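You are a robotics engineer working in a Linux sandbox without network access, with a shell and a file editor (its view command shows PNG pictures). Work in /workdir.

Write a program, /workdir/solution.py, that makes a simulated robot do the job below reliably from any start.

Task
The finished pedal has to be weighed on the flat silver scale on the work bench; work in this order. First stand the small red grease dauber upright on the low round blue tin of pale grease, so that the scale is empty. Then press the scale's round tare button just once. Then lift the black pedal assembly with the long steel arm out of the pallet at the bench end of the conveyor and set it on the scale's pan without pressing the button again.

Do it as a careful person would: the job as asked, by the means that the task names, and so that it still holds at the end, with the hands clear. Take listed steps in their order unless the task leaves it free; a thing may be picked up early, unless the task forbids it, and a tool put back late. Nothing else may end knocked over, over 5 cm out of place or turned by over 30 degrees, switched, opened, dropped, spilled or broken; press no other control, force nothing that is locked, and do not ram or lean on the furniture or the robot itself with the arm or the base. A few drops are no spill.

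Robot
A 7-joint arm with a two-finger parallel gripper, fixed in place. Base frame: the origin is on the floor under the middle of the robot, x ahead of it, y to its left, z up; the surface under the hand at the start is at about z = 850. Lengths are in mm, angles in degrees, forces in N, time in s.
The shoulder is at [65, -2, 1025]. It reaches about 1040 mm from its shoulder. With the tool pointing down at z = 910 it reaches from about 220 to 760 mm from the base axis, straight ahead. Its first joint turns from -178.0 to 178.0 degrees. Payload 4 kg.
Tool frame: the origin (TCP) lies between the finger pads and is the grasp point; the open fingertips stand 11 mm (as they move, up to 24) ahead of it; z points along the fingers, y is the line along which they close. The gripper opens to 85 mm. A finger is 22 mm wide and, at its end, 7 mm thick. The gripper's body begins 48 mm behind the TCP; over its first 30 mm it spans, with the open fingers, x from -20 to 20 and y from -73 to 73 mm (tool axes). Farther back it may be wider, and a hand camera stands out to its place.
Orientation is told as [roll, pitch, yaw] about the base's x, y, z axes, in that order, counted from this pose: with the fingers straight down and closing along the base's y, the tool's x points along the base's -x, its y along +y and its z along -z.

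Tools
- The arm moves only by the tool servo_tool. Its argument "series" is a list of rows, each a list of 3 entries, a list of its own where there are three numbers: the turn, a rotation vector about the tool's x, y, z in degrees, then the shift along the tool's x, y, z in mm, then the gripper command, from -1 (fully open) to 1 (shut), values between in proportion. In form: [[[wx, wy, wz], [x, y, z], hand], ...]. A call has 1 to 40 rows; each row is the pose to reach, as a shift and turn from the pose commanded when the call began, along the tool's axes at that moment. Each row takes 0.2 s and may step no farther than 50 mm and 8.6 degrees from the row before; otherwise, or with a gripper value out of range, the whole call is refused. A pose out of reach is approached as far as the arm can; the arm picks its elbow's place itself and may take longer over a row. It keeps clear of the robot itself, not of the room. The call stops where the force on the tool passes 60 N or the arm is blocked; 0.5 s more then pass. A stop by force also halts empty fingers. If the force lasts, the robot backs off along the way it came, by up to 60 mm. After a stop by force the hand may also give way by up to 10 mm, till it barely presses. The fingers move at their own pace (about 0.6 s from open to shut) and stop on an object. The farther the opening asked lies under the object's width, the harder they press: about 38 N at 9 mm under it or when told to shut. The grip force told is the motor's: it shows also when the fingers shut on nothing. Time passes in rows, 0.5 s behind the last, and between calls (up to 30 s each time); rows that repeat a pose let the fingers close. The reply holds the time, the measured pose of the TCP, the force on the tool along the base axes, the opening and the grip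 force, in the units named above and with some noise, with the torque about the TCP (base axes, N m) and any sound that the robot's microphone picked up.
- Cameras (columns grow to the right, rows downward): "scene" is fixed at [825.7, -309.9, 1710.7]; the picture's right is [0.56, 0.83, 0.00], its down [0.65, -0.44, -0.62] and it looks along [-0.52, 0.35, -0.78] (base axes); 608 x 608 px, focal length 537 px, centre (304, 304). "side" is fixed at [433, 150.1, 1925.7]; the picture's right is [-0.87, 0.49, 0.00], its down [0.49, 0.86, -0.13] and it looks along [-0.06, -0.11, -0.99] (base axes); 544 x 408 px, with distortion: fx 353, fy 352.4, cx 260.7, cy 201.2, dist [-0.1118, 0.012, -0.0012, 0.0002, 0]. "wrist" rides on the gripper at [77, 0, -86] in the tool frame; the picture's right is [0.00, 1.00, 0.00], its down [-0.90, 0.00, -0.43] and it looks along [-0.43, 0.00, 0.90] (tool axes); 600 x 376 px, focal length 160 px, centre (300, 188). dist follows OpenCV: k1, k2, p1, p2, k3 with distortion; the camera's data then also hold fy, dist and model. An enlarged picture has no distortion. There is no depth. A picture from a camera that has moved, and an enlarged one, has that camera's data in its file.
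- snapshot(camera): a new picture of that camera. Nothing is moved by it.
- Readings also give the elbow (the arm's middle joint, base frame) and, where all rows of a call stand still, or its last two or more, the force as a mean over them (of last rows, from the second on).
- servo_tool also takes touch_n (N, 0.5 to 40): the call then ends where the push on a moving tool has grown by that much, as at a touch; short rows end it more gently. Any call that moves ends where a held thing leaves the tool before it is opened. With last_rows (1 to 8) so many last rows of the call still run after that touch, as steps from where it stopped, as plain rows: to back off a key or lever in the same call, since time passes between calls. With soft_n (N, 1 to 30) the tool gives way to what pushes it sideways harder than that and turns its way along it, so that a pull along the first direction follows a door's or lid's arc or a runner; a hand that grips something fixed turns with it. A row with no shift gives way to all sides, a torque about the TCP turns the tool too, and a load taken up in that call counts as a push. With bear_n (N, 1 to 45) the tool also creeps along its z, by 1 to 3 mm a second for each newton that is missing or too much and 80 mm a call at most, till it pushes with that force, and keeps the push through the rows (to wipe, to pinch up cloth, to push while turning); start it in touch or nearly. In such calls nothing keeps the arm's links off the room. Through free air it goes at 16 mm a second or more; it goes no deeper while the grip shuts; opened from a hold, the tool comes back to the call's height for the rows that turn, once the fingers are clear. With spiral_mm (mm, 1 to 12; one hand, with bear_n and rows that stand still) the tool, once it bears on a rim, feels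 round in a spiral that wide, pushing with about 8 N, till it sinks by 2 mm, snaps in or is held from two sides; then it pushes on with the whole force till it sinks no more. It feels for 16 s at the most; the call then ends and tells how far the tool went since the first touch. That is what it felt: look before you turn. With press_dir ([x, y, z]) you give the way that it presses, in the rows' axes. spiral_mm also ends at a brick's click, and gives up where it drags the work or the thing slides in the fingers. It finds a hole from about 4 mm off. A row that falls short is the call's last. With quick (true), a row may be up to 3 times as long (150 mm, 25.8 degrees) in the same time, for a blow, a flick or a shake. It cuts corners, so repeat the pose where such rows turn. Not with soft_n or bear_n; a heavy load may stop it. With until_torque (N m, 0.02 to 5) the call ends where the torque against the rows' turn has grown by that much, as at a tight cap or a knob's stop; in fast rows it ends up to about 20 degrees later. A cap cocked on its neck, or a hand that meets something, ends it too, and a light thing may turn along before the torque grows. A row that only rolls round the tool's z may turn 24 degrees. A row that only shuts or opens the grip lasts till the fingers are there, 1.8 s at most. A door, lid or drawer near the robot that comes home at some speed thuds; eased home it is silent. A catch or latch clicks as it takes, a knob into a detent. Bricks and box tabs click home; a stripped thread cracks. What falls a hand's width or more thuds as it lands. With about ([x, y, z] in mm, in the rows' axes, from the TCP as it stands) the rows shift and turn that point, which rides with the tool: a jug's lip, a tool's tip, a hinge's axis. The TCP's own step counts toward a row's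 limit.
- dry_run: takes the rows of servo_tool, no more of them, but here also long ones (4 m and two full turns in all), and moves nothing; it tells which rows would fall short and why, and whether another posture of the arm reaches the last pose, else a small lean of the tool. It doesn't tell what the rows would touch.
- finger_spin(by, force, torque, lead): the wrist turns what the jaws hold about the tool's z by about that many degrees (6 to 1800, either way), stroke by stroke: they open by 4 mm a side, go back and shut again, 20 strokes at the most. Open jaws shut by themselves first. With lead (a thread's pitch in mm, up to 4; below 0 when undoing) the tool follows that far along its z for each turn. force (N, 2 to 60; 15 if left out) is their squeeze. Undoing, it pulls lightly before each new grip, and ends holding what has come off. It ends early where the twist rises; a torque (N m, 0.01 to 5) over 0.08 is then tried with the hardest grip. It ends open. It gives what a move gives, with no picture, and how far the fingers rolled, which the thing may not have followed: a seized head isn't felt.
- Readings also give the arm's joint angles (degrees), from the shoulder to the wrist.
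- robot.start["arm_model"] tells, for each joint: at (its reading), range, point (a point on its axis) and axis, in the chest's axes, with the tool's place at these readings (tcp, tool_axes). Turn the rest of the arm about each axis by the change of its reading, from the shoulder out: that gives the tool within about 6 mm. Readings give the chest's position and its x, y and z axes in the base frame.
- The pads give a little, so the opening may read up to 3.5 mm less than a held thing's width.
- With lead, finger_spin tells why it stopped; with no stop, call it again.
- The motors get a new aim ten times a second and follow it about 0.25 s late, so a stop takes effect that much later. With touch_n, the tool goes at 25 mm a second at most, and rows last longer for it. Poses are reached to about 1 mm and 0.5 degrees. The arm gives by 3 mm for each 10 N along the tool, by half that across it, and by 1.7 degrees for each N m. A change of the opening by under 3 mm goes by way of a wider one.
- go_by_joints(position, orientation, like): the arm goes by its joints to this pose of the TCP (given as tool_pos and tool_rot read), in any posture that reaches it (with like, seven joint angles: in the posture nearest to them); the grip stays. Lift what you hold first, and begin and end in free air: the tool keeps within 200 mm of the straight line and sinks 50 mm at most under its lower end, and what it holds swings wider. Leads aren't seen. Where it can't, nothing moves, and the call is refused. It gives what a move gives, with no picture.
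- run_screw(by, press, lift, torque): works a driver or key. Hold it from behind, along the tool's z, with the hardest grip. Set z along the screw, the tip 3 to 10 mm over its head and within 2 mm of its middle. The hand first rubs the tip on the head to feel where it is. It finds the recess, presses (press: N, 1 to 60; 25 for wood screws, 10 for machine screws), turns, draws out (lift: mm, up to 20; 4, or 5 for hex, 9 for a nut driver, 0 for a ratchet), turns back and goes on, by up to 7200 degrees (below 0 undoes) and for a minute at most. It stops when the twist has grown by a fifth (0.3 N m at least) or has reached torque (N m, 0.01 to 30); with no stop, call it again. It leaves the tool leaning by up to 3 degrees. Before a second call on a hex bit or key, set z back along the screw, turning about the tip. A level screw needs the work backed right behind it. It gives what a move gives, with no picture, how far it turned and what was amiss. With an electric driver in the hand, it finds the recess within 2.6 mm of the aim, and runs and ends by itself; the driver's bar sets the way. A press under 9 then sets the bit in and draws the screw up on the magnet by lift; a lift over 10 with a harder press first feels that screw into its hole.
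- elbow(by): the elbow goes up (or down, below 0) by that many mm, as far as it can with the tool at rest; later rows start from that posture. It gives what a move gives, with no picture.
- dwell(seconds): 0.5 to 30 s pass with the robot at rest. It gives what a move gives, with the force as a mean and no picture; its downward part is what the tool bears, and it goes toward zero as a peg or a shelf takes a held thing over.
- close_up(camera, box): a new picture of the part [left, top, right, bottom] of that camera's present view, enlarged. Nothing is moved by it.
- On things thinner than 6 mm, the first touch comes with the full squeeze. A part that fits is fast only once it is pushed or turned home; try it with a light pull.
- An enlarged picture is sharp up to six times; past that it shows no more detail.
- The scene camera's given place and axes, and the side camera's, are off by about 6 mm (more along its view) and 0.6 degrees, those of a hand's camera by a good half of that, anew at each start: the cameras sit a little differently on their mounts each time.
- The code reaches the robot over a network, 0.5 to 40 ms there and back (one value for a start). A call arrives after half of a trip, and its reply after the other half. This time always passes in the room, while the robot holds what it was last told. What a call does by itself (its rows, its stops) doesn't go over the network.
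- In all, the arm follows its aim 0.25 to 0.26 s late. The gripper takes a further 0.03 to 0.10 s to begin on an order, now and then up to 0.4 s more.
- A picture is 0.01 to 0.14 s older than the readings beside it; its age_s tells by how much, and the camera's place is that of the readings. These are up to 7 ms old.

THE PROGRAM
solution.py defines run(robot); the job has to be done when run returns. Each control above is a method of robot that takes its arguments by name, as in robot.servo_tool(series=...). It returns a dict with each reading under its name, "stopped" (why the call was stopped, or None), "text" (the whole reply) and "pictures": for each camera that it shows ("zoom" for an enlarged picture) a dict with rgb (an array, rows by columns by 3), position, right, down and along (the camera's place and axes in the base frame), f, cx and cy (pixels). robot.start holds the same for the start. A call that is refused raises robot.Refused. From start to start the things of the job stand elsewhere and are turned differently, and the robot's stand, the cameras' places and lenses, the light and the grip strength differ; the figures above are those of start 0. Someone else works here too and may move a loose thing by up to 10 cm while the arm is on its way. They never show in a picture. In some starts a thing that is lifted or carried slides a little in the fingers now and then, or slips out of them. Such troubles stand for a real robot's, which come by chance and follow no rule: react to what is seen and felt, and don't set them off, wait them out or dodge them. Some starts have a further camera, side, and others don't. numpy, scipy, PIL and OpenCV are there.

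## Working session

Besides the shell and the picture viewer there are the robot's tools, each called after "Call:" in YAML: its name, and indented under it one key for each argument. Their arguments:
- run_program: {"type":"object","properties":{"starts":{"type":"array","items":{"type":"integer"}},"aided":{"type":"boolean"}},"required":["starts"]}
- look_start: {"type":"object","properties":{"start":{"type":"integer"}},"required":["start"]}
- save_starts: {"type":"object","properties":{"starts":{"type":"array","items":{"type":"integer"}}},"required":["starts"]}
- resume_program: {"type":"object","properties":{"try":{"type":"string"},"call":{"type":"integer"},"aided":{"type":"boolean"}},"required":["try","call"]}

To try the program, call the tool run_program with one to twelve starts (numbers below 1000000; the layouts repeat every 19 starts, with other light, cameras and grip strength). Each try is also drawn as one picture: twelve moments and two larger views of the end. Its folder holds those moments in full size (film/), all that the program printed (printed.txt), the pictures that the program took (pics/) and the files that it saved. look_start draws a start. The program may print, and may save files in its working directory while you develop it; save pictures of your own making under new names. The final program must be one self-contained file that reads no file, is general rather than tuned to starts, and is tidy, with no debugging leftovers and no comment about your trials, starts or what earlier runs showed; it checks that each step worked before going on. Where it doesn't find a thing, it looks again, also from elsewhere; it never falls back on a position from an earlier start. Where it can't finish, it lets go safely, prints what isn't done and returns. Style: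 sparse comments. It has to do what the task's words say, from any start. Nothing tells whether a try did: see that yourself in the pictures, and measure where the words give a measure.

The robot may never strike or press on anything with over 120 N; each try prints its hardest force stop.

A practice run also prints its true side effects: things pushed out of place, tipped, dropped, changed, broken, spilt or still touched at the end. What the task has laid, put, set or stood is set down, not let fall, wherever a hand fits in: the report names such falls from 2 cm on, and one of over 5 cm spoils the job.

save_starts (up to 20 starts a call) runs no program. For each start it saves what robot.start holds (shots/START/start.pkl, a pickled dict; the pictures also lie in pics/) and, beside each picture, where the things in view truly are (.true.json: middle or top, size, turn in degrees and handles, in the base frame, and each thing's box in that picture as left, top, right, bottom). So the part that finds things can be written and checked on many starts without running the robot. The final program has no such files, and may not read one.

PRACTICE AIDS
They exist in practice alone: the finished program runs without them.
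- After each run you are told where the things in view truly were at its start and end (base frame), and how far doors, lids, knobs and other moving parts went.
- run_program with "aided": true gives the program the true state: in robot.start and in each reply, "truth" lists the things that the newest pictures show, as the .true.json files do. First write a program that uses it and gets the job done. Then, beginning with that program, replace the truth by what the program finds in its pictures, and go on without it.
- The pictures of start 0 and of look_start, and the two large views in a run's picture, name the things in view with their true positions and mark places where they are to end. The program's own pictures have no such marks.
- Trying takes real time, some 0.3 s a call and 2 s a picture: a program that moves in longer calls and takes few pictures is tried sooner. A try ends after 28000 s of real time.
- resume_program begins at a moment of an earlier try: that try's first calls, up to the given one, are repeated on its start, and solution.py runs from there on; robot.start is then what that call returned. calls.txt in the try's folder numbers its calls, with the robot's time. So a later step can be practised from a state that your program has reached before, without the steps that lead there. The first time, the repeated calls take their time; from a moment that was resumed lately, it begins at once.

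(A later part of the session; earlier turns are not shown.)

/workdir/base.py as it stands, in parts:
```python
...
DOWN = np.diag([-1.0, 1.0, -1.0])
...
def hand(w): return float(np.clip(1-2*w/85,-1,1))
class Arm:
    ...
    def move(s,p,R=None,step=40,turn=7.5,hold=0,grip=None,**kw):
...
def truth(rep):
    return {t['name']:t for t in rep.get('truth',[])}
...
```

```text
truly, at the end (base frame, mm): grease dauber middle [171.0, 470.0, 909.0], turned -28.0 degrees; grease tin middle [171.0, 470.0, 862.0], turned 72.0 degrees; parts scale tare button middle [345.0, 717.0, 869.0], slid to -0.0 (shut 0.0, open 2.0); pedal assembly middle [399.0, 598.0, 926.0], turned 180.0 degrees; parts scale pan top [400.0, 613.0, 868.0], turned 180.0 degrees; pedal arm middle [347.0, 730.0, 963.0], turned to -0.0 degrees (shut 0.0, open 13.0); parts scale middle [400.0, 631.0, 859.0], turned 180.0 degrees; pivot bush middle [66.0, 728.0, 864.0], turned 139.0 degrees; cap screw middle [48.0, 603.0, 859.0], turned -82.0 degrees; cap screw middle [43.0, 579.0, 859.0], turned -70.0 degrees; parts bin middle [30.0, 540.0, 885.0], turned 180.0 degrees; cap screw middle [32.0, 564.0, 859.0], turned 112.0 degrees; parts bin middle [30.0, 740.0, 885.0], turned 180.0 degrees; pivot bush middle [58.0, 798.0, 863.0], turned 180.0 degrees; pivot bush middle [42.0, 772.0, 863.0], turned -140.0 degrees; pivot bush middle [11.0, 726.0, 864.0], turned -56.0 degrees
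truly, parts that move: parts scale tare button slides from 0 (shut) to 2 (open) mm: -0 at the start, -0 to 1.4 on the way, -0 at the end; line direction switch turns from -40 (shut) to 40 (open) degrees: -40 at the start, -40 to -40 on the way, -40 at the end; far belt button slides from 0 (shut) to 4 (open) mm: -0 at the start, -0 to -0 on the way, -0 at the end; ram switch turns from -40 (shut) to 40 (open) degrees: -40 at the start, -40 to -40 on the way, -40 at the end; near belt button slides from 0 (shut) to 4 (open) mm: -0 at the start, -0 to -0 on the way, -0 at the end; pedal arm turns from 0 (shut) to 13 (open) degrees: -0 at the start, -0 to -0 on the way, -0 at the end
0.04] 60.2 0.1 []
near 26.5 [338.8 712.1 912.6] [-0.02, -0.05, -0.44] [0.02, 0.01, -0.02] 0.0 28.1 []
press 30.8 [337.7 710.7 894.8] [-1.5, -2.0, 2.4] [-0.05, 0.02, 0.01] 0.0 24.4 ['heard: click', 'stopped in row 19: the force on the tool changed by as much as was ask']
up 32.6 [337.9 710.2 993.7] [0.0, 0.1, 0.9] [0.0, 0.0, -0.05] 0.0 27.7 []
up 34.3 [ 268.9  568.4 1098.8] [-0.3, 0.2, -0.4] [0.01, 0.0, 0.0] 0.0 27.7 []
over 38.8 [ 517.6  -82.8 1118.6] [0.4, 0.5, 0.1] [0.01, 0.06, -0.02] 70.3 0.1 []
over 40.2 [ 518.6  -59.  1044. ] [0.38, -0.08, -0.85] [0.02, 0.0, 0.0] 23.9 0.0 []
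down 42.6 [ 518.   -51.2 1017.8] [-0.7, 0.1, 0.3] [-0.02, 0.01, 0.01] 23.9 0.0 ['stopped in row 9: the force on the tool changed by as much as was aske']
shut 44.1 [ 518.2  -52.3 1017.6] [-0.46, 0.04, 0.36] [0.06, 0.15, 0.07] 12.1 34.4 []
lift 45.6 [ 518.1  -51.2 1019.1] [0.12, -1.87, -13.39] [-0.15, -0.13, 0.03] 12.1 33.5 []
lift 47.2 [ 518.1  -50.7 1024.8] [-1.18, -0.41, -14.6] [-0.17, -0.04, 0.03] 12.1 33.8 []
lift 48.7 [ 518.4  -52.2 1035.5] [-0.38, -0.38, -14.05] [-0.07, -0.07, 0.0] 12.1 33.6 []
lift 50.4 [ 518.4  -52.2 1042.7] [-0.02, 0.08, -14.32] [-0.12, -0.17, -0.01] 12.1 33.9 []
   moved pedal assembly [525. -98. 955.] [526. -98. 981.] 2 180.0 at pedal_held 50.4 tcp [ 518.4  -52.2 1042.7]
lift 53.0 [ 518.4  -52.4 1148.3] [-0.4, -0.22, -13.85] [-0.13, -0.19, 0.0] 12.1 33.9 []
   moved pedal assembly [526. -98. 981.] [ 526.  -99. 1087.] 3 179.0 at pedal_high 53.0 tcp [ 518.4  -52.4 1148.3]
carry 60.3 [ 395.2  585.3 1101.1] [-0.03, 0.32, -14.34] [-0.02, -0.13, 0.01] 12.5 33.2 []
   moved pedal assembly [ 526.  -99. 1087.] [ 404.  533. 1047.] 12 -180.0 at pedal_over 60.3 tcp [ 395.2  585.3 1101.1]
carry 62.5 [392.2 645.  996.4] [0.05, 0.4, -10.63] [0.17, -0.04, -0.02] 12.0 33.9 []
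   moved pedal assembly [ 404.  533. 1047.] [398. 594. 938.] 7 180.0 at pedal_over 62.5 tcp [392.2 645.  996.4]
lower 64.2 [393.2 644.  990. ] [0.14, -3.11, -0.48] [0.02, -0.02, 0.04] 12.0 34.0 []
   moved pedal assembly [398. 594. 938.] [400. 598. 926.] 0 -180.0 at pedal_low 64.2 tcp [393.2 644.  990. ]
touch 66.0 [393.1 643.9 990. ] [1.2, -0.2, -7.8] [0.06, 0.03, -0.03] 12.0 33.9 ['stopped in row 6: the force on the tool changed by as much as was aske']
open 68.5 [393.8 644.7 989.6] [-0.22, -0.19, -0.39] [-0.04, -0.03, -0.01] 25.6 0.1 []
up 70.4 [ 394.1  627.5 1055.7] [-0.1, -0.5, 1.0] [-0.01, 0.0, 0.01] 25.6 0.1 []
open 71.7 [ 394.2  627.7 1055.2] [0.12, -0.27, 0.09] [0.0, 0.0, 0.0] 85.1 0.1 []

start 15: the program ran to its end; ended at 49 s after 41 calls; force stops 0; side effects: pedal was dropped, not set down; pedal assembly was let fall 5 cm into its place; picture: runs/010_start15/film.png
truly, at the start (base frame, mm): grease dauber middle [496.0, 574.0, 903.0], turned 34.0 degrees; grease tin middle [292.0, 715.0, 862.0], turned 17.0 degrees; parts scale tare button middle [445.0, 619.0, 869.0], slid to -0.0 (shut 0.0, open 2.0); pedal assembly middle [625.0, -148.0, 955.0], turned 180.0 degrees; parts scale pan top [500.0, 515.0, 868.0], turned 180.0 degrees; parts bin middle [130.0, 490.0, 885.0], turned 180.0 degrees; black block middle [557.0, 47.0, 918.0], turned 180.0 degrees; pedal arm middle [572.0, -16.0, 992.0], turned to -0.0 degrees (shut 0.0, open 13.0); cap screw middle [165.0, 491.0, 859.0], turned -12.0 degrees; cap screw middle [119.0, 471.0, 859.0], turned 98.0 degrees
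truly, at the end (base frame, mm): grease dauber middle [292.0, 715.0, 909.0], turned 54.0 degrees; grease tin middle [292.0, 715.0, 862.0], turned 17.0 degrees; parts scale tare button middle [445.0, 619.0, 869.0], slid to -0.0 (shut 0.0, open 2.0); pedal assembly middle [646.0, -157.0, 972.0], turned -175.0 degrees; parts scale pan top [500.0, 515.0, 868.0], turned 180.0 degrees; pedal arm middle [585.0, -28.0, 1005.0], turned to -0.0 degrees (shut 0.0, open 13.0); fixture pallet middle [635.0, -50.0, 921.0], turned 180.0 degrees; black block middle [557.0, 47.0, 918.0], turned 180.0 degrees
truly, parts that move: parts scale tare button slides from 0 (shut) to 2 (open) mm: -0 at the start, -0 to 1.3 on the way, -0 at the end; pedal arm turns from 0 (shut) to 13 (open) degrees: -0 at the start, -0 to -0 on the way, -0 at the end; line direction switch turns from -40 (shut) to 40 (open) degrees: -40 at the start, -40 to -40 on the way, -40 at the end; line start button slides from 0 (shut) to 4 (open) mm: -0 at the start, -0 to -0 on the way, -0 at the end
[496.2 574.1 923.2] [-0.07, -0.31, 0.05] [0.02, 0.01, 0.0] 21.3 23.9 []
lift 10.7 [495.8 573.9 952.8] [0.16, 0.09, -0.38] [0.01, 0.01, -0.01] 21.3 24.0 []
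   moved grease dauber [496. 574. 903.] [496. 574. 933.] 0 35.0 at dauber_held 10.7 tcp [495.8 573.9 952.8]
go 13.6 [293.5 715.2 951.9] [-0.4, -0.04, -0.57] [0.0, -0.03, 0.01] 21.3 23.7 []
   moved grease dauber [496. 574. 933.] [293. 715. 932.] 0 54.0 at tin_held 13.6 tcp [293.5 715.2 951.9]
touch 17.3 [292.4 714.7 929.1] [0.7, 1.1, -0.4] [-0.02, 0.02, -0.02] 21.3 23.1 ['stopped in row 15: the force on the tool changed by as much as was ask']
   moved grease dauber [293. 715. 932.] [292. 715. 909.] 0 54.0 at set 17.3 tcp [292.4 714.7 929.1]
open 18.6 [292.4 714.7 929.2] [0.2, -0.03, 0.19] [0.0, 0.03, -0.01] 60.6 0.1 []
up 19.9 [270.5 695.6 992.7] [-0.3, 0.4, -0.2] [-0.01, -0.03, 0.03] 60.6 0.0 []
hover 21.7 [ 444.7  616.2 1000.3] [0.3, 0.1, -0.1] [-0.01, 0.0, 0.02] 60.6 0.1 []
near 23.2 [439.6 615.  915.3] [-0.03, 0.15, -0.49] [-0.02, 0.02, 0.0] 0.0 18.7 []
press 27.9 [440.3 615.2 894.3] [0.6, 1.3, 1.5] [0.0, 0.01, -0.01] 0.0 13.7 ['heard: click', 'stopped in row 21: the force on the tool changed by as much as was ask']
up 29.5 [437.9 616.5 990.5] [1.8, 0.3, -0.8] [0.01, 0.02, -0.02] 0.0 18.2 []
up 31.2 [ 352.3  493.6 1099.6] [1.1, -0.2, -0.8] [-0.02, 0.05, 0.0] 0.0 18.9 []
over 35.6 [ 619.4 -133.  1117.5] [0.6, 1.2, -0.1] [-0.01, -0.02, 0.0] 70.0 0.0 []
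over 37.0 [ 619.9 -108.3 1044.2] [0.36, 0.05, -0.91] [-0.01, 0.0, 0.02] 24.2 0.1 []
down 39.5 [ 619.1 -100.6 1018. ] [0.0, 0.2, -0.1] [-0.01, -0.02, 0.0] 24.2 0.0 ['stopped in row 10: the force on the tool changed by as much as was ask']
shut 41.2 [ 618.  -100.9 1017.7] [-2.15, 0.19, 0.45] [0.05, -0.04, 0.0] 11.7 24.1 []
lift 42.7 [ 618.6 -101.  1018.6] [-1.4, 1.06, -14.06] [-0.02, 0.02, 0.04] 11.7 24.4 []
lift 44.3 [ 618.8 -101.  1028. ] [-1.83, 1.19, -14.35] [0.03, -0.04, 0.04] 11.7 23.9 []
lift 45.8 [ 618.6 -101.9 1035.7] [-1.52, 0.5, -13.24] [0.0, 0.03, -0.02] 11.7 24.2 []
lift 47.5 [ 618.  -101.3 1043.8] [0.11, 0.64, -12.74] [0.04, -0.08, -0.02] 11.7 24.7 []
   moved pedal assembly [ 625. -148.  955.] [ 627. -152.  984.] 7 179.0 at pedal_held 47.5 tcp [ 618.  -101.3 1043.8]
lift 48.9 [ 618.2 -101.4 1100. ] [-0.4, 0.5, -1.5] [0.02, -0.01, 0.03] 0.0 19.5 ['stopped in row 5: the held thing left the tool; the commanded pose is ']
   moved pedal assembly [ 627. -152.  984.] [ 646. -157.  972.] 8 -175.0 at pedal_high 48.9 tcp [ 618.2 -101.4 1100. ]
LOST
```

```bash
cd /workdir; grep -l moved runs/010*/printed.txt >/dev/null; for s in 0 1 2 3 5 6 7 8 9 10 14 15; do grep moved runs/010_start$s/printed.txt | grep -v -E "dauber_held|tin_held|at set|pedal_(held|high|over|low)" | sed "s/^/$s/"; done; head -8 runs/010_start9/printed.txt; head -8 runs/010_start1/printed.txt | cut -c1-60; sed -n 30,44p runs/010_start9/calls.txt | tr '\n' ';'
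cat base.py > solution.py; cat >> solution.py <<'E'
def tool(yaw,tilt=0,roll=0):
    return Rot.from_euler('ZYX',[yaw,-tilt,roll],degrees=True).as_matrix()@DOWN
def run(robot):
    a=Arm(robot,hand(18)); P=np.array([575,-148,955.]);O=P*[1,1,0]
    for tilt in (0,10,20,30):
      R=tool(-90,-tilt); out=[]
      for y in (44,52,60,68):
        g=P+[-7.3,y,25]
        a.move(g-62*R[:,2],R,grip=hand(18),hold=2)
        r=a.move(g+22*R[:,2],step=4,touch_n=5)
        out.append(str(np.round(a.mp-O,1))+('' if r['stopped'] else ' free'))
        a.move(g-62*R[:,2],step=20)
      print(tilt,*out)
E
```

```text
6   moved grease dauber [560. 490. 903.] [528. 438. 903.] 0 -33.0 at dauber_near 5.7 tcp [547.4 487.3 972.6]
9   moved grease dauber [443. 435. 903.] [485. 510. 903.] 0 16.0 at dauber_near 9.4 tcp [431.1 431.9 972.7]
9   moved grease dauber [485. 510. 903.] [490. 519. 903.] 0 16.0 at dauber_far 10.8 tcp [ 462.2  501.8 1022.2]
14   moved grease dauber [354. 619. 903.] [381. 569. 903.] 0 -44.0 at dauber_near 6.3 tcp [345.5 613.  975. ]
up 0.8 [ 365.8   88.5 1171. ] [0.11, 0.06, 0.1] [-0.02, -0.01, 0.0] 85.2 0.0 []
survey 6.6 [ 360.   401.9 1129.7] [-1.1, -0.2, -0.4] [-0.06, -0.02, -0.01] 85.2 0.0 []
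hover 8.1 [ 419.3  427.5 1021.9] [0.0, -0.1, -0.6] [0.03, -0.02, -0.05] 70.2 0.1 []
near 9.4 [431.1 431.9 972.7] [-0.2, 0.0, 0.4] [0.02, 0.0, 0.03] 70.2 0.1 []
   moved grease dauber [443. 435. 903.] [485. 510. 903.] 0 16.0 at dauber_near 9.4 tcp [431.1 431.9 972.7]
hover 10.8 [ 462.2  501.8 1022.2] [1.0, -1.1, 0.8] [-0.01, 0.0, -0.02] 70.2 0.1 []
   moved grease dauber [485. 510. 903.] [490. 519. 903.] 0 16.0 at dauber_far 10.8 tcp [ 462.2  501.8 1022.2]
hover 11.7 [ 467.4  510.9 1022.5] [-0.1, -0.5, -0.1] [0.02, -0.01, -0.01] 70.2 0.0 []
up 0.8 [ 361.9  104.4 1181.5] [-0.04, -0.25, -0.33] [0.03, -
survey 7.3 [ 358.8  398.9 1129.9] [-0.2, -0.2, -1.0] [0.01, 
hover 8.9 [ 436.9  441.7 1025.8] [0.1, 0.2, -1.1] [0.0, -0.0
near 11.0 [438.  442.4 977.1] [1.1, 0.5, -0.2] [-0.01, 0.0, 
down 12.6 [438.6 442.7 922.6] [0.0, 0.0, 0.3] [0.01, 0.01, -
shut 14.3 [438.8 442.7 923.2] [0.12, 0.04, 0.01] [0.0, 0.02,
lift 15.8 [438.2 442.  953.7] [-0.42, 0.11, -0.04] [-0.01, 0
   moved grease dauber [439. 442. 903.] [439. 442. 933.] 0 1
30 36.1 s servo_tool;31 37.6 s servo_tool;32 37.6 s snapshot;33 39.3 s servo_tool;34 43.5 s servo_tool;35 43.5 s snapshot;36 43.5 s close_up;37 44.8 s servo_tool;38 44.8 s snapshot;39 47.3 s servo_tool;40 48.9 s servo_tool;41 50.4 s servo_tool;42 51.9 s servo_tool;43 53.1 s servo_tool;44 53.1 s snapshot;
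```

Call:
resume_program:
  try: "010_start9"
  call: 34
  aided: true

```text
start 9: the program ran to its end; ended at 146 s after 48 calls; force stops 0; side effects: none; picture: runs/011_start9/film.png
truly, at the start (base frame, mm): grease dauber middle [443.0, 435.0, 903.0], turned 17.0 degrees; grease tin middle [235.0, 675.0, 862.0], turned -144.0 degrees; parts scale tare button middle [395.0, 577.0, 869.0], slid to -0.0 (shut 0.0, open 2.0); pedal assembly middle [575.0, -148.0, 955.0], turned 180.0 degrees; parts scale pan top [450.0, 473.0, 868.0], turned 180.0 degrees; pedal arm middle [522.0, -16.0, 992.0], turned to -0.0 degrees (shut 0.0, open 13.0); black block middle [507.0, 47.0, 918.0], turned 180.0 degrees; fixture pallet middle [585.0, -50.0, 921.0], turned 180.0 degrees
truly, at the end (base frame, mm): grease dauber middle [235.0, 675.0, 909.0], turned 40.0 degrees; grease tin middle [235.0, 675.0, 862.0], turned -144.0 degrees; parts scale tare button middle [395.0, 577.0, 869.0], slid to -0.0 (shut 0.0, open 2.0); pedal assembly middle [575.0, -148.0, 955.0], turned 180.0 degrees; parts scale pan top [450.0, 473.0, 868.0], turned 180.0 degrees; pedal arm middle [522.0, -16.0, 992.0], turned to -0.0 degrees (shut 0.0, open 13.0); fixture pallet middle [585.0, -50.0, 921.0], turned 180.0 degrees; black block middle [507.0, 47.0, 918.0], turned 180.0 degrees
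truly, parts that move: parts scale tare button slides from 0 (shut) to 2 (open) mm: -0 at the start, -0 to 1.5 on the way, -0 at the end; pedal arm turns from 0 (shut) to 13 (open) degrees: -0 at the start, -0 to -0 on the way, -0 at the end; line direction switch turns from -40 (shut) to 40 (open) degrees: -40 at the start, -40 to -40 on the way, -40 at the end
0 [ -8.6  45.4 985. ] [ -8.2  52.1 984.5] [ -8.   60.7 975.7] [ -8.5  68.4 967.2]
10 [ -8.1  43.1 985.9] [ -8.3  50.9 985.9] [ -8.   59.9 981. ] [ -8.3  70.1 968.6]
20 [ -8.2  40.7 987.7] [ -8.7  49.5 987.2] [ -8.7  57.4 987.4] [ -7.8  69.2 978.2]
30 [ -8.1  38.2 989.8] [ -8.8  46.6 989.6] [ -7.9  54.5 990. ] [ -8.1  63.4 987.2]
```

```bash
cd /workdir; cat base.py > solution.py; cat >> solution.py <<'E'
def tool(yaw,tilt=0,roll=0):
    return Rot.from_euler('ZYX',[yaw,-tilt,roll],degrees=True).as_matrix()@DOWN
def run(robot):
    a=Arm(robot,hand(18)); P=np.array([575,-148,955.]);O=P*[1,1,0]
    L=open('log.txt','w')
    for tilt,y,roll,dx in [(15,54,0,0),(15,54,.7,0),(15,54,1.4,0),(15,54,2.1,0),(15,48,1.2,0),(15,60,1.2,0),(15,54,1.2,2),(15,54,1.2,-2),(0,54,1.2,0)]:
        R=tool(-90,-tilt)
        g=P+[-7.3,y,34]
        a.move(g-55*R[:,2],R,grip=hand(18),hold=2)
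        a.move(g,step=4,touch_n=5)
        a.move(a.p+[dx,0,0],grip=1,hold=3); p0=a.p.copy()
        print('==',tilt,y,roll,dx,a.mp-O,a.last['mean force'],a.last['wrist_torque'],file=L)
        R2=Rot.from_euler('y',roll,degrees=True).as_matrix()@R
        for k in (7,10,13,16):
            r=a.move(p0+[0,0,k],R2,step=2,hold=3)
            print('  ',k,a.mp-O,r.get('mean force'),r['wrist_torque'],file=L)
            if r['stopped'] or r['force'][2]<-18.5: break
        T=truth(robot.snapshot(camera='scene'))
        if 'pedal arm' in T: print('  ',np.array(T['pedal arm']['handles'][0])-O-[-133,278.4,1029],np.array(T['pedal arm']['pivot'])-O-[-8,-65,997],file=L)
        a.move(p0,R,step=2,hold=1)
        a.move(p0,grip=hand(18),hold=1)
        a.move(g-55*R[:,2],step=10)
    L.close()
E
```

```text
(no output)
```

Call:
resume_program:
  try: "010_start9"
  call: 34
  aided: true

```text
start 9: the program ran to its end; ended at 208 s after 99 calls; force stops 0; side effects: none; picture: runs/012_start9/film.png
truly, at the start (base frame, mm): grease dauber middle [443.0, 435.0, 903.0], turned 17.0 degrees; grease tin middle [235.0, 675.0, 862.0], turned -144.0 degrees; parts scale tare button middle [395.0, 577.0, 869.0], slid to -0.0 (shut 0.0, open 2.0); pedal assembly middle [575.0, -148.0, 955.0], turned 180.0 degrees; parts scale pan top [450.0, 473.0, 868.0], turned 180.0 degrees; pedal arm middle [522.0, -16.0, 992.0], turned to -0.0 degrees (shut 0.0, open 13.0); black block middle [507.0, 47.0, 918.0], turned 180.0 degrees; fixture pallet middle [585.0, -50.0, 921.0], turned 180.0 degrees
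truly, at the end (base frame, mm): grease dauber middle [235.0, 675.0, 909.0], turned 40.0 degrees; grease tin middle [235.0, 675.0, 862.0], turned -144.0 degrees; parts scale tare button middle [395.0, 577.0, 869.0], slid to -0.0 (shut 0.0, open 2.0); pedal assembly middle [575.0, -148.0, 955.0], turned 180.0 degrees; parts scale pan top [450.0, 473.0, 868.0], turned 180.0 degrees; pedal arm middle [522.0, -16.0, 992.0], turned to -0.0 degrees (shut 0.0, open 13.0); fixture pallet middle [585.0, -50.0, 921.0], turned 180.0 degrees; black block middle [507.0, 47.0, 918.0], turned 180.0 degrees
truly, parts that move: parts scale tare button slides from 0 (shut) to 2 (open) mm: -0 at the start, -0 to -0 on the way, -0 at the end; pedal arm turns from 0 (shut) to 13 (open) degrees: -0 at the start, -0 to -0 on the way, -0 at the end
```

```bash
cd /workdir; cat runs/012_start9/log.txt
```

```text
== 15 54 0 0 [ -7.1  53.6 988.9] [2.93, -0.27, -0.05] [-0.04, -0.06, -0.06]
   7 [ -7.4  53.6 989.4] [3.54, -1.58, -10.95] [-0.06, -0.14, 0.04]
   10 [ -7.8  53.4 990. ] [4.19, -1.38, -14.15] [-0.05, -0.32, 0.05]
   13 [ -8.2  53.7 995.9] [1.88, -1.9, -15.74] [-0.17, -0.29, 0.01]
   16 [  -7.4   53.  1005.9] [0.51, -0.97, -7.68] [-0.16, -0.04, 0.0]
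   [ 0.  -0.4  0. ] [0. 0. 0.]
== 15 54 0.7 0 [ -7.3  54.2 989.6] [3.65, 0.36, -0.15] [-0.06, -0.05, 0.04]
   7 [ -7.3  54.2 990. ] [3.91, 0.31, -9.39] [0.03, -0.28, 0.01]
   10 [ -7.3  54.2 990.1] [2.71, 0.24, -13.72] [0.04, -0.4, 0.06]
   13 [ -7.6  54.2 993.6] [3.11, -0.17, -15.1] [0.03, -0.47, 0.01]
   16 [ -7.8  54.1 996. ] [3.33, -0.52, -15.3] [0.0, -0.55, 0.06]
   [-1.  -0.4  5. ] [-1. -1.  5.]
== 15 54 1.4 0 [ -7.2  54.1 988.9] [2.5, -0.36, -0.12] [-0.17, -0.06, -0.03]
   7 [ -7.   54.1 989. ] [4.23, -1.44, -11.98] [-0.16, -0.48, -0.04]
   10 [ -7.1  53.8 989.5] [4.06, -1.38, -15.81] [-0.14, -0.61, 0.05]
   13 [ -7.2  54.2 992.4] [4.29, -1.44, -15.57] [-0.14, -0.58, 0.01]
   16 [ -7.7  54.2 995.6] [5.26, -0.95, -15.38] [-0.12, -0.65, 0.0]
   [-1.  -0.4  5. ] [-1.  0.  6.]
== 15 54 2.1 0 [ -7.3  54.6 989. ] [3.03, -0.21, -0.27] [0.01, -0.05, 0.0]
   7 [ -6.9  54.6 989.1] [4.89, 0.06, -11.58] [-0.14, -0.69, -0.02]
   10 [ -6.9  54.5 990.2] [5.34, -0.61, -14.28] [-0.05, -0.68, -0.05]
   13 [ -7.1  54.7 992.4] [4.55, -0.15, -17.5] [-0.02, -0.64, -0.01]
   16 [ -6.9  55.  996.2] [4.72, -0.04, -15.3] [-0.04, -0.65, -0.01]
   [0.  0.6 4. ] [0. 0. 6.]
== 15 48 1.2 0 [ -7.1  48.5 989.1] [3.2, -0.33, 0.03] [-0.03, -0.04, -0.03]
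   7 [ -6.9  48.5 989.3] [5.99, -0.31, -11.44] [-0.2, -0.39, 0.01]
   10 [ -7.4  48.6 990.2] [4.38, -0.71, -14.84] [-0.11, -0.55, 0.02]
   13 [ -7.6  48.8 993.1] [4.54, 0.13, -15.26] [-0.09, -0.6, -0.01]
   16 [ -7.4  49.1 996.1] [3.71, -0.52, -15.64] [-0.1, -0.5, 0.02]
   [-1.   0.6  5. ] [-1.  0.  7.]
== 15 60 1.2 0 [ -7.1  60.1 989.2] [2.74, -0.13, -0.14] [0.01, 0.01, -0.03]
   7 [ -7.   60.1 989.5] [5.12, -1.21, -11.69] [0.08, -0.38, 0.02]
   10 [ -7.5  59.9 990. ] [3.92, -1.32, -14.69] [-0.04, -0.54, 0.06]
   13 [ -7.2  59.9 993.1] [3.79, -1.92, -15.97] [-0.01, -0.58, 0.04]
   16 [ -7.4  59.8 995.9] [4.43, -2.16, -15.51] [-0.1, -0.59, 0.06]
   [-1.  -0.4  6. ] [-1. -1.  6.]
== 15 54 1.2 2 [ -7.1  55.2 988.9] [-1.98, 0.91, 0.24] [-0.02, 0.02, -0.05]
   7 [ -6.4  54.8 990.5] [0.68, -0.89, -14.49] [-0.08, -0.24, 0.01]
   10 [ -6.1  55.1 994.3] [0.06, -1.5, -14.2] [-0.11, -0.18, -0.04]
   13 [  -6.7   54.4 1001.7] [0.91, -0.84, -14.48] [-0.05, -0.23, 0.09]
   16 [  -7.6   55.  1004.5] [0.06, -0.01, -14.27] [-0.09, -0.27, 0.07]
   [-1.  -0.4 17. ] [ 0.  0. 15.]
== 15 54 1.2 -2 [ -7.4  53.6 989.9] [7.44, -1.17, -0.12] [0.02, -0.08, -0.03]
   7 [ -7.2  53.7 990.6] [6.89, -1.61, -10.88] [-0.08, -0.57, 0.07]
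   10 [ -8.5  53.7 991.2] [6.62, -1.45, -15.2] [-0.05, -0.67, 0.07]
   13 [ -8.5  54.1 992.7] [6.82, -1.79, -16.53] [-0.02, -0.7, 0.06]
   16 [ -8.6  54.5 995.3] [6.08, -0.81, -17.08] [0.01, -0.61, 0.05]
   [-3.   0.6 -3. ] [-2.  0.  3.]
== 0 54 1.2 0 [ -7.4  54.7 989.4] [3.36, -0.23, -0.18] [0.06, -0.18, 0.04]
   7 [ -7.3  54.9 989.8] [5.43, -1.48, -11.8] [0.04, -0.38, 0.01]
   10 [ -7.6  54.6 990.2] [4.75, -0.13, -15.26] [0.04, -0.61, 0.03]
   13 [ -7.8  54.7 993.3] [5.0, -0.04, -15.64] [0.01, -0.61, -0.03]
   16 [ -8.1  55.  997.1] [5.07, 0.15, -15.22] [0.01, -0.66, -0.03]
   [-2.   0.6  4. ] [-1.  0.  7.]
```

```bash
cd /workdir && ls && cat base.py && cat aided.py && cat mont.py g.py && cat solution.py | tail -80
```

```text
aided.py
base.py
g.py
mont.py
pics
runs
shots
solution.py
start0
summ.py
tri.py
v
import numpy as np, cv2, pickle, re
from scipy.spatial.transform import Rotation as Rot
np.set_printoptions(precision=2,suppress=True,linewidth=200)
DOWN = np.diag([-1.0, 1.0, -1.0])
def rot(yaw=0,pitch=0,roll=0):
    return Rot.from_euler('xyz',[roll,pitch,yaw],degrees=True).as_matrix()@DOWN
def hand(w): return float(np.clip(1-2*w/85,-1,1))
class Arm:
    def __init__(s,robot,grip=-1.0):
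        s.r=robot; s.grip=grip; s.take(robot.start); s.p=s.mp.copy(); s.R=s.mR.copy()
    def take(s,rep):
        s.last=rep; s.mp=np.array(rep['tool_pos'],float)
        r=rep['tool_rot']; s.mR=rot(r[2],r[1],r[0]); return rep
    def move(s,p,R=None,step=40,turn=7.5,hold=0,grip=None,**kw):
        if grip is not None: s.grip=grip
        R=s.R if R is None else R; p=np.array(p,float)
        d=s.R.T@(p-s.p); w=Rot.from_matrix(s.R.T@R).as_rotvec(degrees=True)
        n=int(max(1,np.ceil(np.linalg.norm(d)/step),np.ceil(np.linalg.norm(w)/turn)))
        if n+hold>40:
            r=s.move(s.p+(p-s.p)/2,s.R@Rot.from_rotvec(w/2,degrees=True).as_matrix(),step,turn,**kw)
            if r['stopped']: return r
            return s.move(p,R,step,turn,hold,**kw)
        rows=[[(w*k/n).tolist(),(d*k/n).tolist(),s.grip] for k in list(range(1,n+1))+[n]*hold]
        r=s.take(s.r.servo_tool(series=rows,**kw))
        if "row's line" in r['text']:
            u=p-s.p; t=(s.mp-s.p)@u/max(u@u,1e-9); s.p=s.p+t*u; s.R=s.R@Rot.from_rotvec(w*t,degrees=True).as_matrix()
        elif r['stopped'] or 'out of reach' in r['text']:
            s.p=s.mp.copy(); s.R=s.mR.copy()
        else: s.p=p; s.R=R
        return r
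def truth(rep):
    return {t['name']:t for t in rep.get('truth',[])}
def show(n,r): print(n,'|',' | '.join(l for l in r['text'].split('\n') if not l.startswith(('chest','elbow','joint','force:'))))
SH=np.array([60,0,1025.])
def tool(yaw,tilt=0,roll=0):
    return Rot.from_euler('ZYX',[yaw,-tilt,roll],degrees=True).as_matrix()@DOWN
def reach(p,R):
    return np.linalg.norm(np.array(p)-309.5*R[:,2]-SH)
def azim(p): return np.degrees(np.arctan2(p[1],p[0]-60))
def lean(*ps):
    for t in range(0,40,2):
        if all(reach(p,tool(azim(p)-30,t))<695 for p in ps): return t
    return 40
def run(robot):
    a=Arm(robot); K={}; data=[]
    def upd(r,name):
        T=truth(r)
        for n in ['grease dauber','grease tin','parts scale pan','parts scale tare button','pedal assembly']:
            if n in T:
                c=np.array(T[n].get('centre',T[n].get('top')))
                if n in K and np.linalg.norm(c-K[n])>3: print('   moved',n,K[n],c,T[n].get('tilt'),T[n].get('yaw'),'at',name,a.last['t'],'tcp',a.mp)
                K[n]=c
        return T
    def shot(name,X=None,half=100):
        if X is None: r=robot.snapshot(camera='wrist')
        else:
            d=a.mR.T@(np.array(X)-a.mp)-[77,0,-86]; z=d@[-.4305,0,.9026]
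            uv=np.array([300+160.4*d[1]/z,188+160.4*(d@[-.9026,0,-.4305])/z]); h=min(188,half*160.4/z)
            u=np.clip(uv[0],h*1.596,600-h*1.596); v=np.clip(uv[1],h,376-h)
            r=robot.close_up(camera='wrist',box=[int(max(0,u-h*1.596)),int(max(0,v-h)),int(min(600,u+h*1.596)),int(min(376,v+h))])
        T=upd(r,name)
        data.append(dict(name=name,pic=list(r['pictures'].values())[0],truth=r.get('truth'),p=a.mp.copy(),R=a.mR.copy(),w=a.last['grip_width']))
        pickle.dump(data,open('data.pkl','wb'))
        return T
    def mv(n,*x,**k):
        r=a.move(*x,**k)
        odd=[l for l in r['text'].split('\n') if l.startswith(('heard','stopped','out of'))]
        print(n,r['t'],a.mp,r.get('mean force',r['force']),r['wrist_torque'],r['grip_width'],r['finger_force'],[o[:70] for o in odd])
        return r
    upd(robot.start,'start')
    mv('up',[a.p[0],a.p[1],max(a.p[2],1130)])
    p=np.array([360,400,1130.]); mv('survey',p,tool(10,0)); shot('survey')
    for attempt in range(3):
        D=K['grease dauber'];G=K['grease tin']; t=lean(D+[0,0,100],G+[0,0,130])
        R=tool(azim(D)-30,t)
        mv('hover',D+[0,0,22]-100*R[:,2],R,grip=hand(70),hold=1); shot('dauber_far')
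        if np.linalg.norm(K['grease dauber']-D)>5: continue
        mv('near',D+[0,0,22]-50*R[:,2],R,step=20,hold=1); shot('dauber_near',D,70)
        if np.linalg.norm(K['grease dauber']-D)>5: continue
        mv('down',D+[0,0,20],step=15,hold=1); shot('dauber_in',D,70)
        mv('shut',a.p,grip=1,hold=3)
        r=mv('lift',a.p+[0,0,30],step=10,hold=2); shot('dauber_held')
        if r['grip_width']<10: print('LOST'); return
        for k in range(3):
            G=K['grease tin']
            r=mv('go',[G[0],G[1],a.p[2]],tool(azim(G)-30,t),step=25,hold=2); shot('tin_held')
            if np.linalg.norm(K['grease tin']-G)<5: break
        if r['grip_width']<10: print('LOST'); return
        mv('touch',a.p-[0,0,45],step=2,touch_n=3); shot('set')
        mv('open',a.p,grip=hand(60),hold=2)
        mv('up',a.p-70*a.R[:,2],step=20); shot('placed')
        break
    for k in range(3):
        B=K['parts scale tare button']; t=lean(B+[0,0,130]); R=tool(azim(B)-30,t)
        mv('hover',[B[0],B[1],1000],R,hold=1); shot('scale_far')
        if np.linalg.norm(K['parts scale tare button']-B)<5: break
    B=K['parts scale tare button'];R=tool(azim(B)-30,lean(B+[0,0,40]))
    mv('near',B+[0,0,25]-22*R[:,2],R,grip=1,hold=2); shot('button_near',B,60)
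    mv('press',a.p-[0,0,32],step=1.5,touch_n=8)
    mv('up',a.p+[0,0,100],step=20); shot('pressed')
    P=K['pedal assembly']; g=P+[-7,55,32]
    mv('up',[a.p[0]*0.8,a.p[1]*0.8,1100])
    R=tool(-90,-15)
    mv('over',[g[0],g[1]-40,1120],R,grip=hand(70),hold=1); shot('pedal_far')
    shot('pedal_farz',P+[0,40,20],130)
    P=K['pedal assembly']; g=P+[-7,55,32]
    mv('over',g-60*R[:,2],R,grip=hand(24),hold=2); shot('pedal_near')
    mv('down',g,step=4,touch_n=8)
    mv('shut',a.p,grip=1,hold=3); p0=a.p.copy()
    R2=Rot.from_euler('y',1.3,degrees=True).as_matrix()@R
    for k in (6,12,18,26):
        r=mv('lift',p0+[0,0,k],R2,step=3,hold=3)
        if r['stopped'] or r['force'][2]<-28: print('JAM/LOST'); shot('jam'); return
    shot('pedal_held')
    r=mv('lift',p0+[0,0,130],step=15,hold=3); shot('pedal_high')
    if r['grip_width']<5: print('LOST'); return
    S=K['parts scale pan']
    for k in range(3):
        S=K['parts scale pan'];q=S+[-7,55-22,90]
        r=mv('carry',[q[0],q[1],1010 if k else 1060] if k else [q[0],q[1]-60,1100],step=25,hold=3); shot('pedal_over')
        if r['grip_width']<5: print('LOST'); return
        if k and np.linalg.norm(K['parts scale pan']-S)<5: break
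    mv('lower',q+[0,0,20],step=10,hold=2); shot('pedal_low')
    mv('touch',q-[0,0,15],step=2,touch_n=12)
    mv('open',a.p,grip=hand(26),hold=2)
    mv('up',a.p-70*a.R[:,2],step=10); mv('open',a.p,grip=-1,hold=1); shot('end')
import sys,cv2,numpy as np
def mont(files,out,cols,scale=1.0,labels=None):
    ims=[cv2.imread(f) if isinstance(f,str) else f for f in files]
    ims=[i for i in ims if i is not None]
    ims=[cv2.resize(i,None,fx=scale,fy=scale,interpolation=cv2.INTER_AREA if scale<1 else cv2.INTER_CUBIC) for i in ims]
    h=max(i.shape[0] for i in ims);w=max(i.shape[1] for i in ims)
    rows=-(-len(ims)//cols)
    M=np.zeros((rows*h,cols*w,3),np.uint8)
    for k,i in enumerate(ims):
        i=i.copy()
        if labels: cv2.putText(i,str(labels[k]),(4,18),0,0.6,(0,255,255),2)
        M[k//cols*h:k//cols*h+i.shape[0],k%cols*w:k%cols*w+i.shape[1]]=i
    cv2.imwrite(out,M)
if __name__=='__main__':
    mont(sys.argv[4:],sys.argv[1],int(sys.argv[2]),float(sys.argv[3]))
import cv2,numpy as np
def gam(f,g=0.55):
    i=cv2.imread(f) if isinstance(f,str) else f
    return (255*(i/255.)**g).astype(np.uint8)
import numpy as np, cv2, pickle, re
from scipy.spatial.transform import Rotation as Rot
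np.set_printoptions(precision=2,suppress=True,linewidth=200)
DOWN = np.diag([-1.0, 1.0, -1.0])
def rot(yaw=0,pitch=0,roll=0):
    return Rot.from_euler('xyz',[roll,pitch,yaw],degrees=True).as_matrix()@DOWN
def hand(w): return float(np.clip(1-2*w/85,-1,1))
class Arm:
    def __init__(s,robot,grip=-1.0):
        s.r=robot; s.grip=grip; s.take(robot.start); s.p=s.mp.copy(); s.R=s.mR.copy()
    def take(s,rep):
        s.last=rep; s.mp=np.array(rep['tool_pos'],float)
        r=rep['tool_rot']; s.mR=rot(r[2],r[1],r[0]); return rep
    def move(s,p,R=None,step=40,turn=7.5,hold=0,grip=None,**kw):
        if grip is not None: s.grip=grip
        R=s.R if R is None else R; p=np.array(p,float)
        d=s.R.T@(p-s.p); w=Rot.from_matrix(s.R.T@R).as_rotvec(degrees=True)
        n=int(max(1,np.ceil(np.linalg.norm(d)/step),np.ceil(np.linalg.norm(w)/turn)))
        if n+hold>40:
            r=s.move(s.p+(p-s.p)/2,s.R@Rot.from_rotvec(w/2,degrees=True).as_matrix(),step,turn,**kw)
            if r['stopped']: return r
            return s.move(p,R,step,turn,hold,**kw)
        rows=[[(w*k/n).tolist(),(d*k/n).tolist(),s.grip] for k in list(range(1,n+1))+[n]*hold]
        r=s.take(s.r.servo_tool(series=rows,**kw))
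        if "row's line" in r['text']:
            u=p-s.p; t=(s.mp-s.p)@u/max(u@u,1e-9); s.p=s.p+t*u; s.R=s.R@Rot.from_rotvec(w*t,degrees=True).as_matrix()
        elif r['stopped'] or 'out of reach' in r['text']:
            s.p=s.mp.copy(); s.R=s.mR.copy()
        else: s.p=p; s.R=R
        return r
def truth(rep):
    return {t['name']:t for t in rep.get('truth',[])}
def show(n,r): print(n,'|',' | '.join(l for l in r['text'].split('\n') if not l.startswith(('chest','elbow','joint','force:'))))
def tool(yaw,tilt=0,roll=0):
    return Rot.from_euler('ZYX',[yaw,-tilt,roll],degrees=True).as_matrix()@DOWN
def run(robot):
    a=Arm(robot,hand(18)); P=np.array([575,-148,955.]);O=P*[1,1,0]
    L=open('log.txt','w')
    for tilt,y,roll,dx in [(15,54,0,0),(15,54,.7,0),(15,54,1.4,0),(15,54,2.1,0),(15,48,1.2,0),(15,60,1.2,0),(15,54,1.2,2),(15,54,1.2,-2),(0,54,1.2,0)]:
        R=tool(-90,-tilt)
        g=P+[-7.3,y,34]
        a.move(g-55*R[:,2],R,grip=hand(18),hold=2)
        a.move(g,step=4,touch_n=5)
        a.move(a.p+[dx,0,0],grip=1,hold=3); p0=a.p.copy()
        print('==',tilt,y,roll,dx,a.mp-O,a.last['mean force'],a.last['wrist_torque'],file=L)
        R2=Rot.from_euler('y',roll,degrees=True).as_matrix()@R
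        for k in (7,10,13,16):
            r=a.move(p0+[0,0,k],R2,step=2,hold=3)
            print('  ',k,a.mp-O,r.get('mean force'),r['wrist_torque'],file=L)
            if r['stopped'] or r['force'][2]<-18.5: break
        T=truth(robot.snapshot(camera='scene'))
        if 'pedal arm' in T: print('  ',np.array(T['pedal arm']['handles'][0])-O-[-133,278.4,1029],np.array(T['pedal arm']['pivot'])-O-[-8,-65,997],file=L)
        a.move(p0,R,step=2,hold=1)
        a.move(p0,grip=hand(18),hold=1)
        a.move(g-55*R[:,2],step=10)
    L.close()
```

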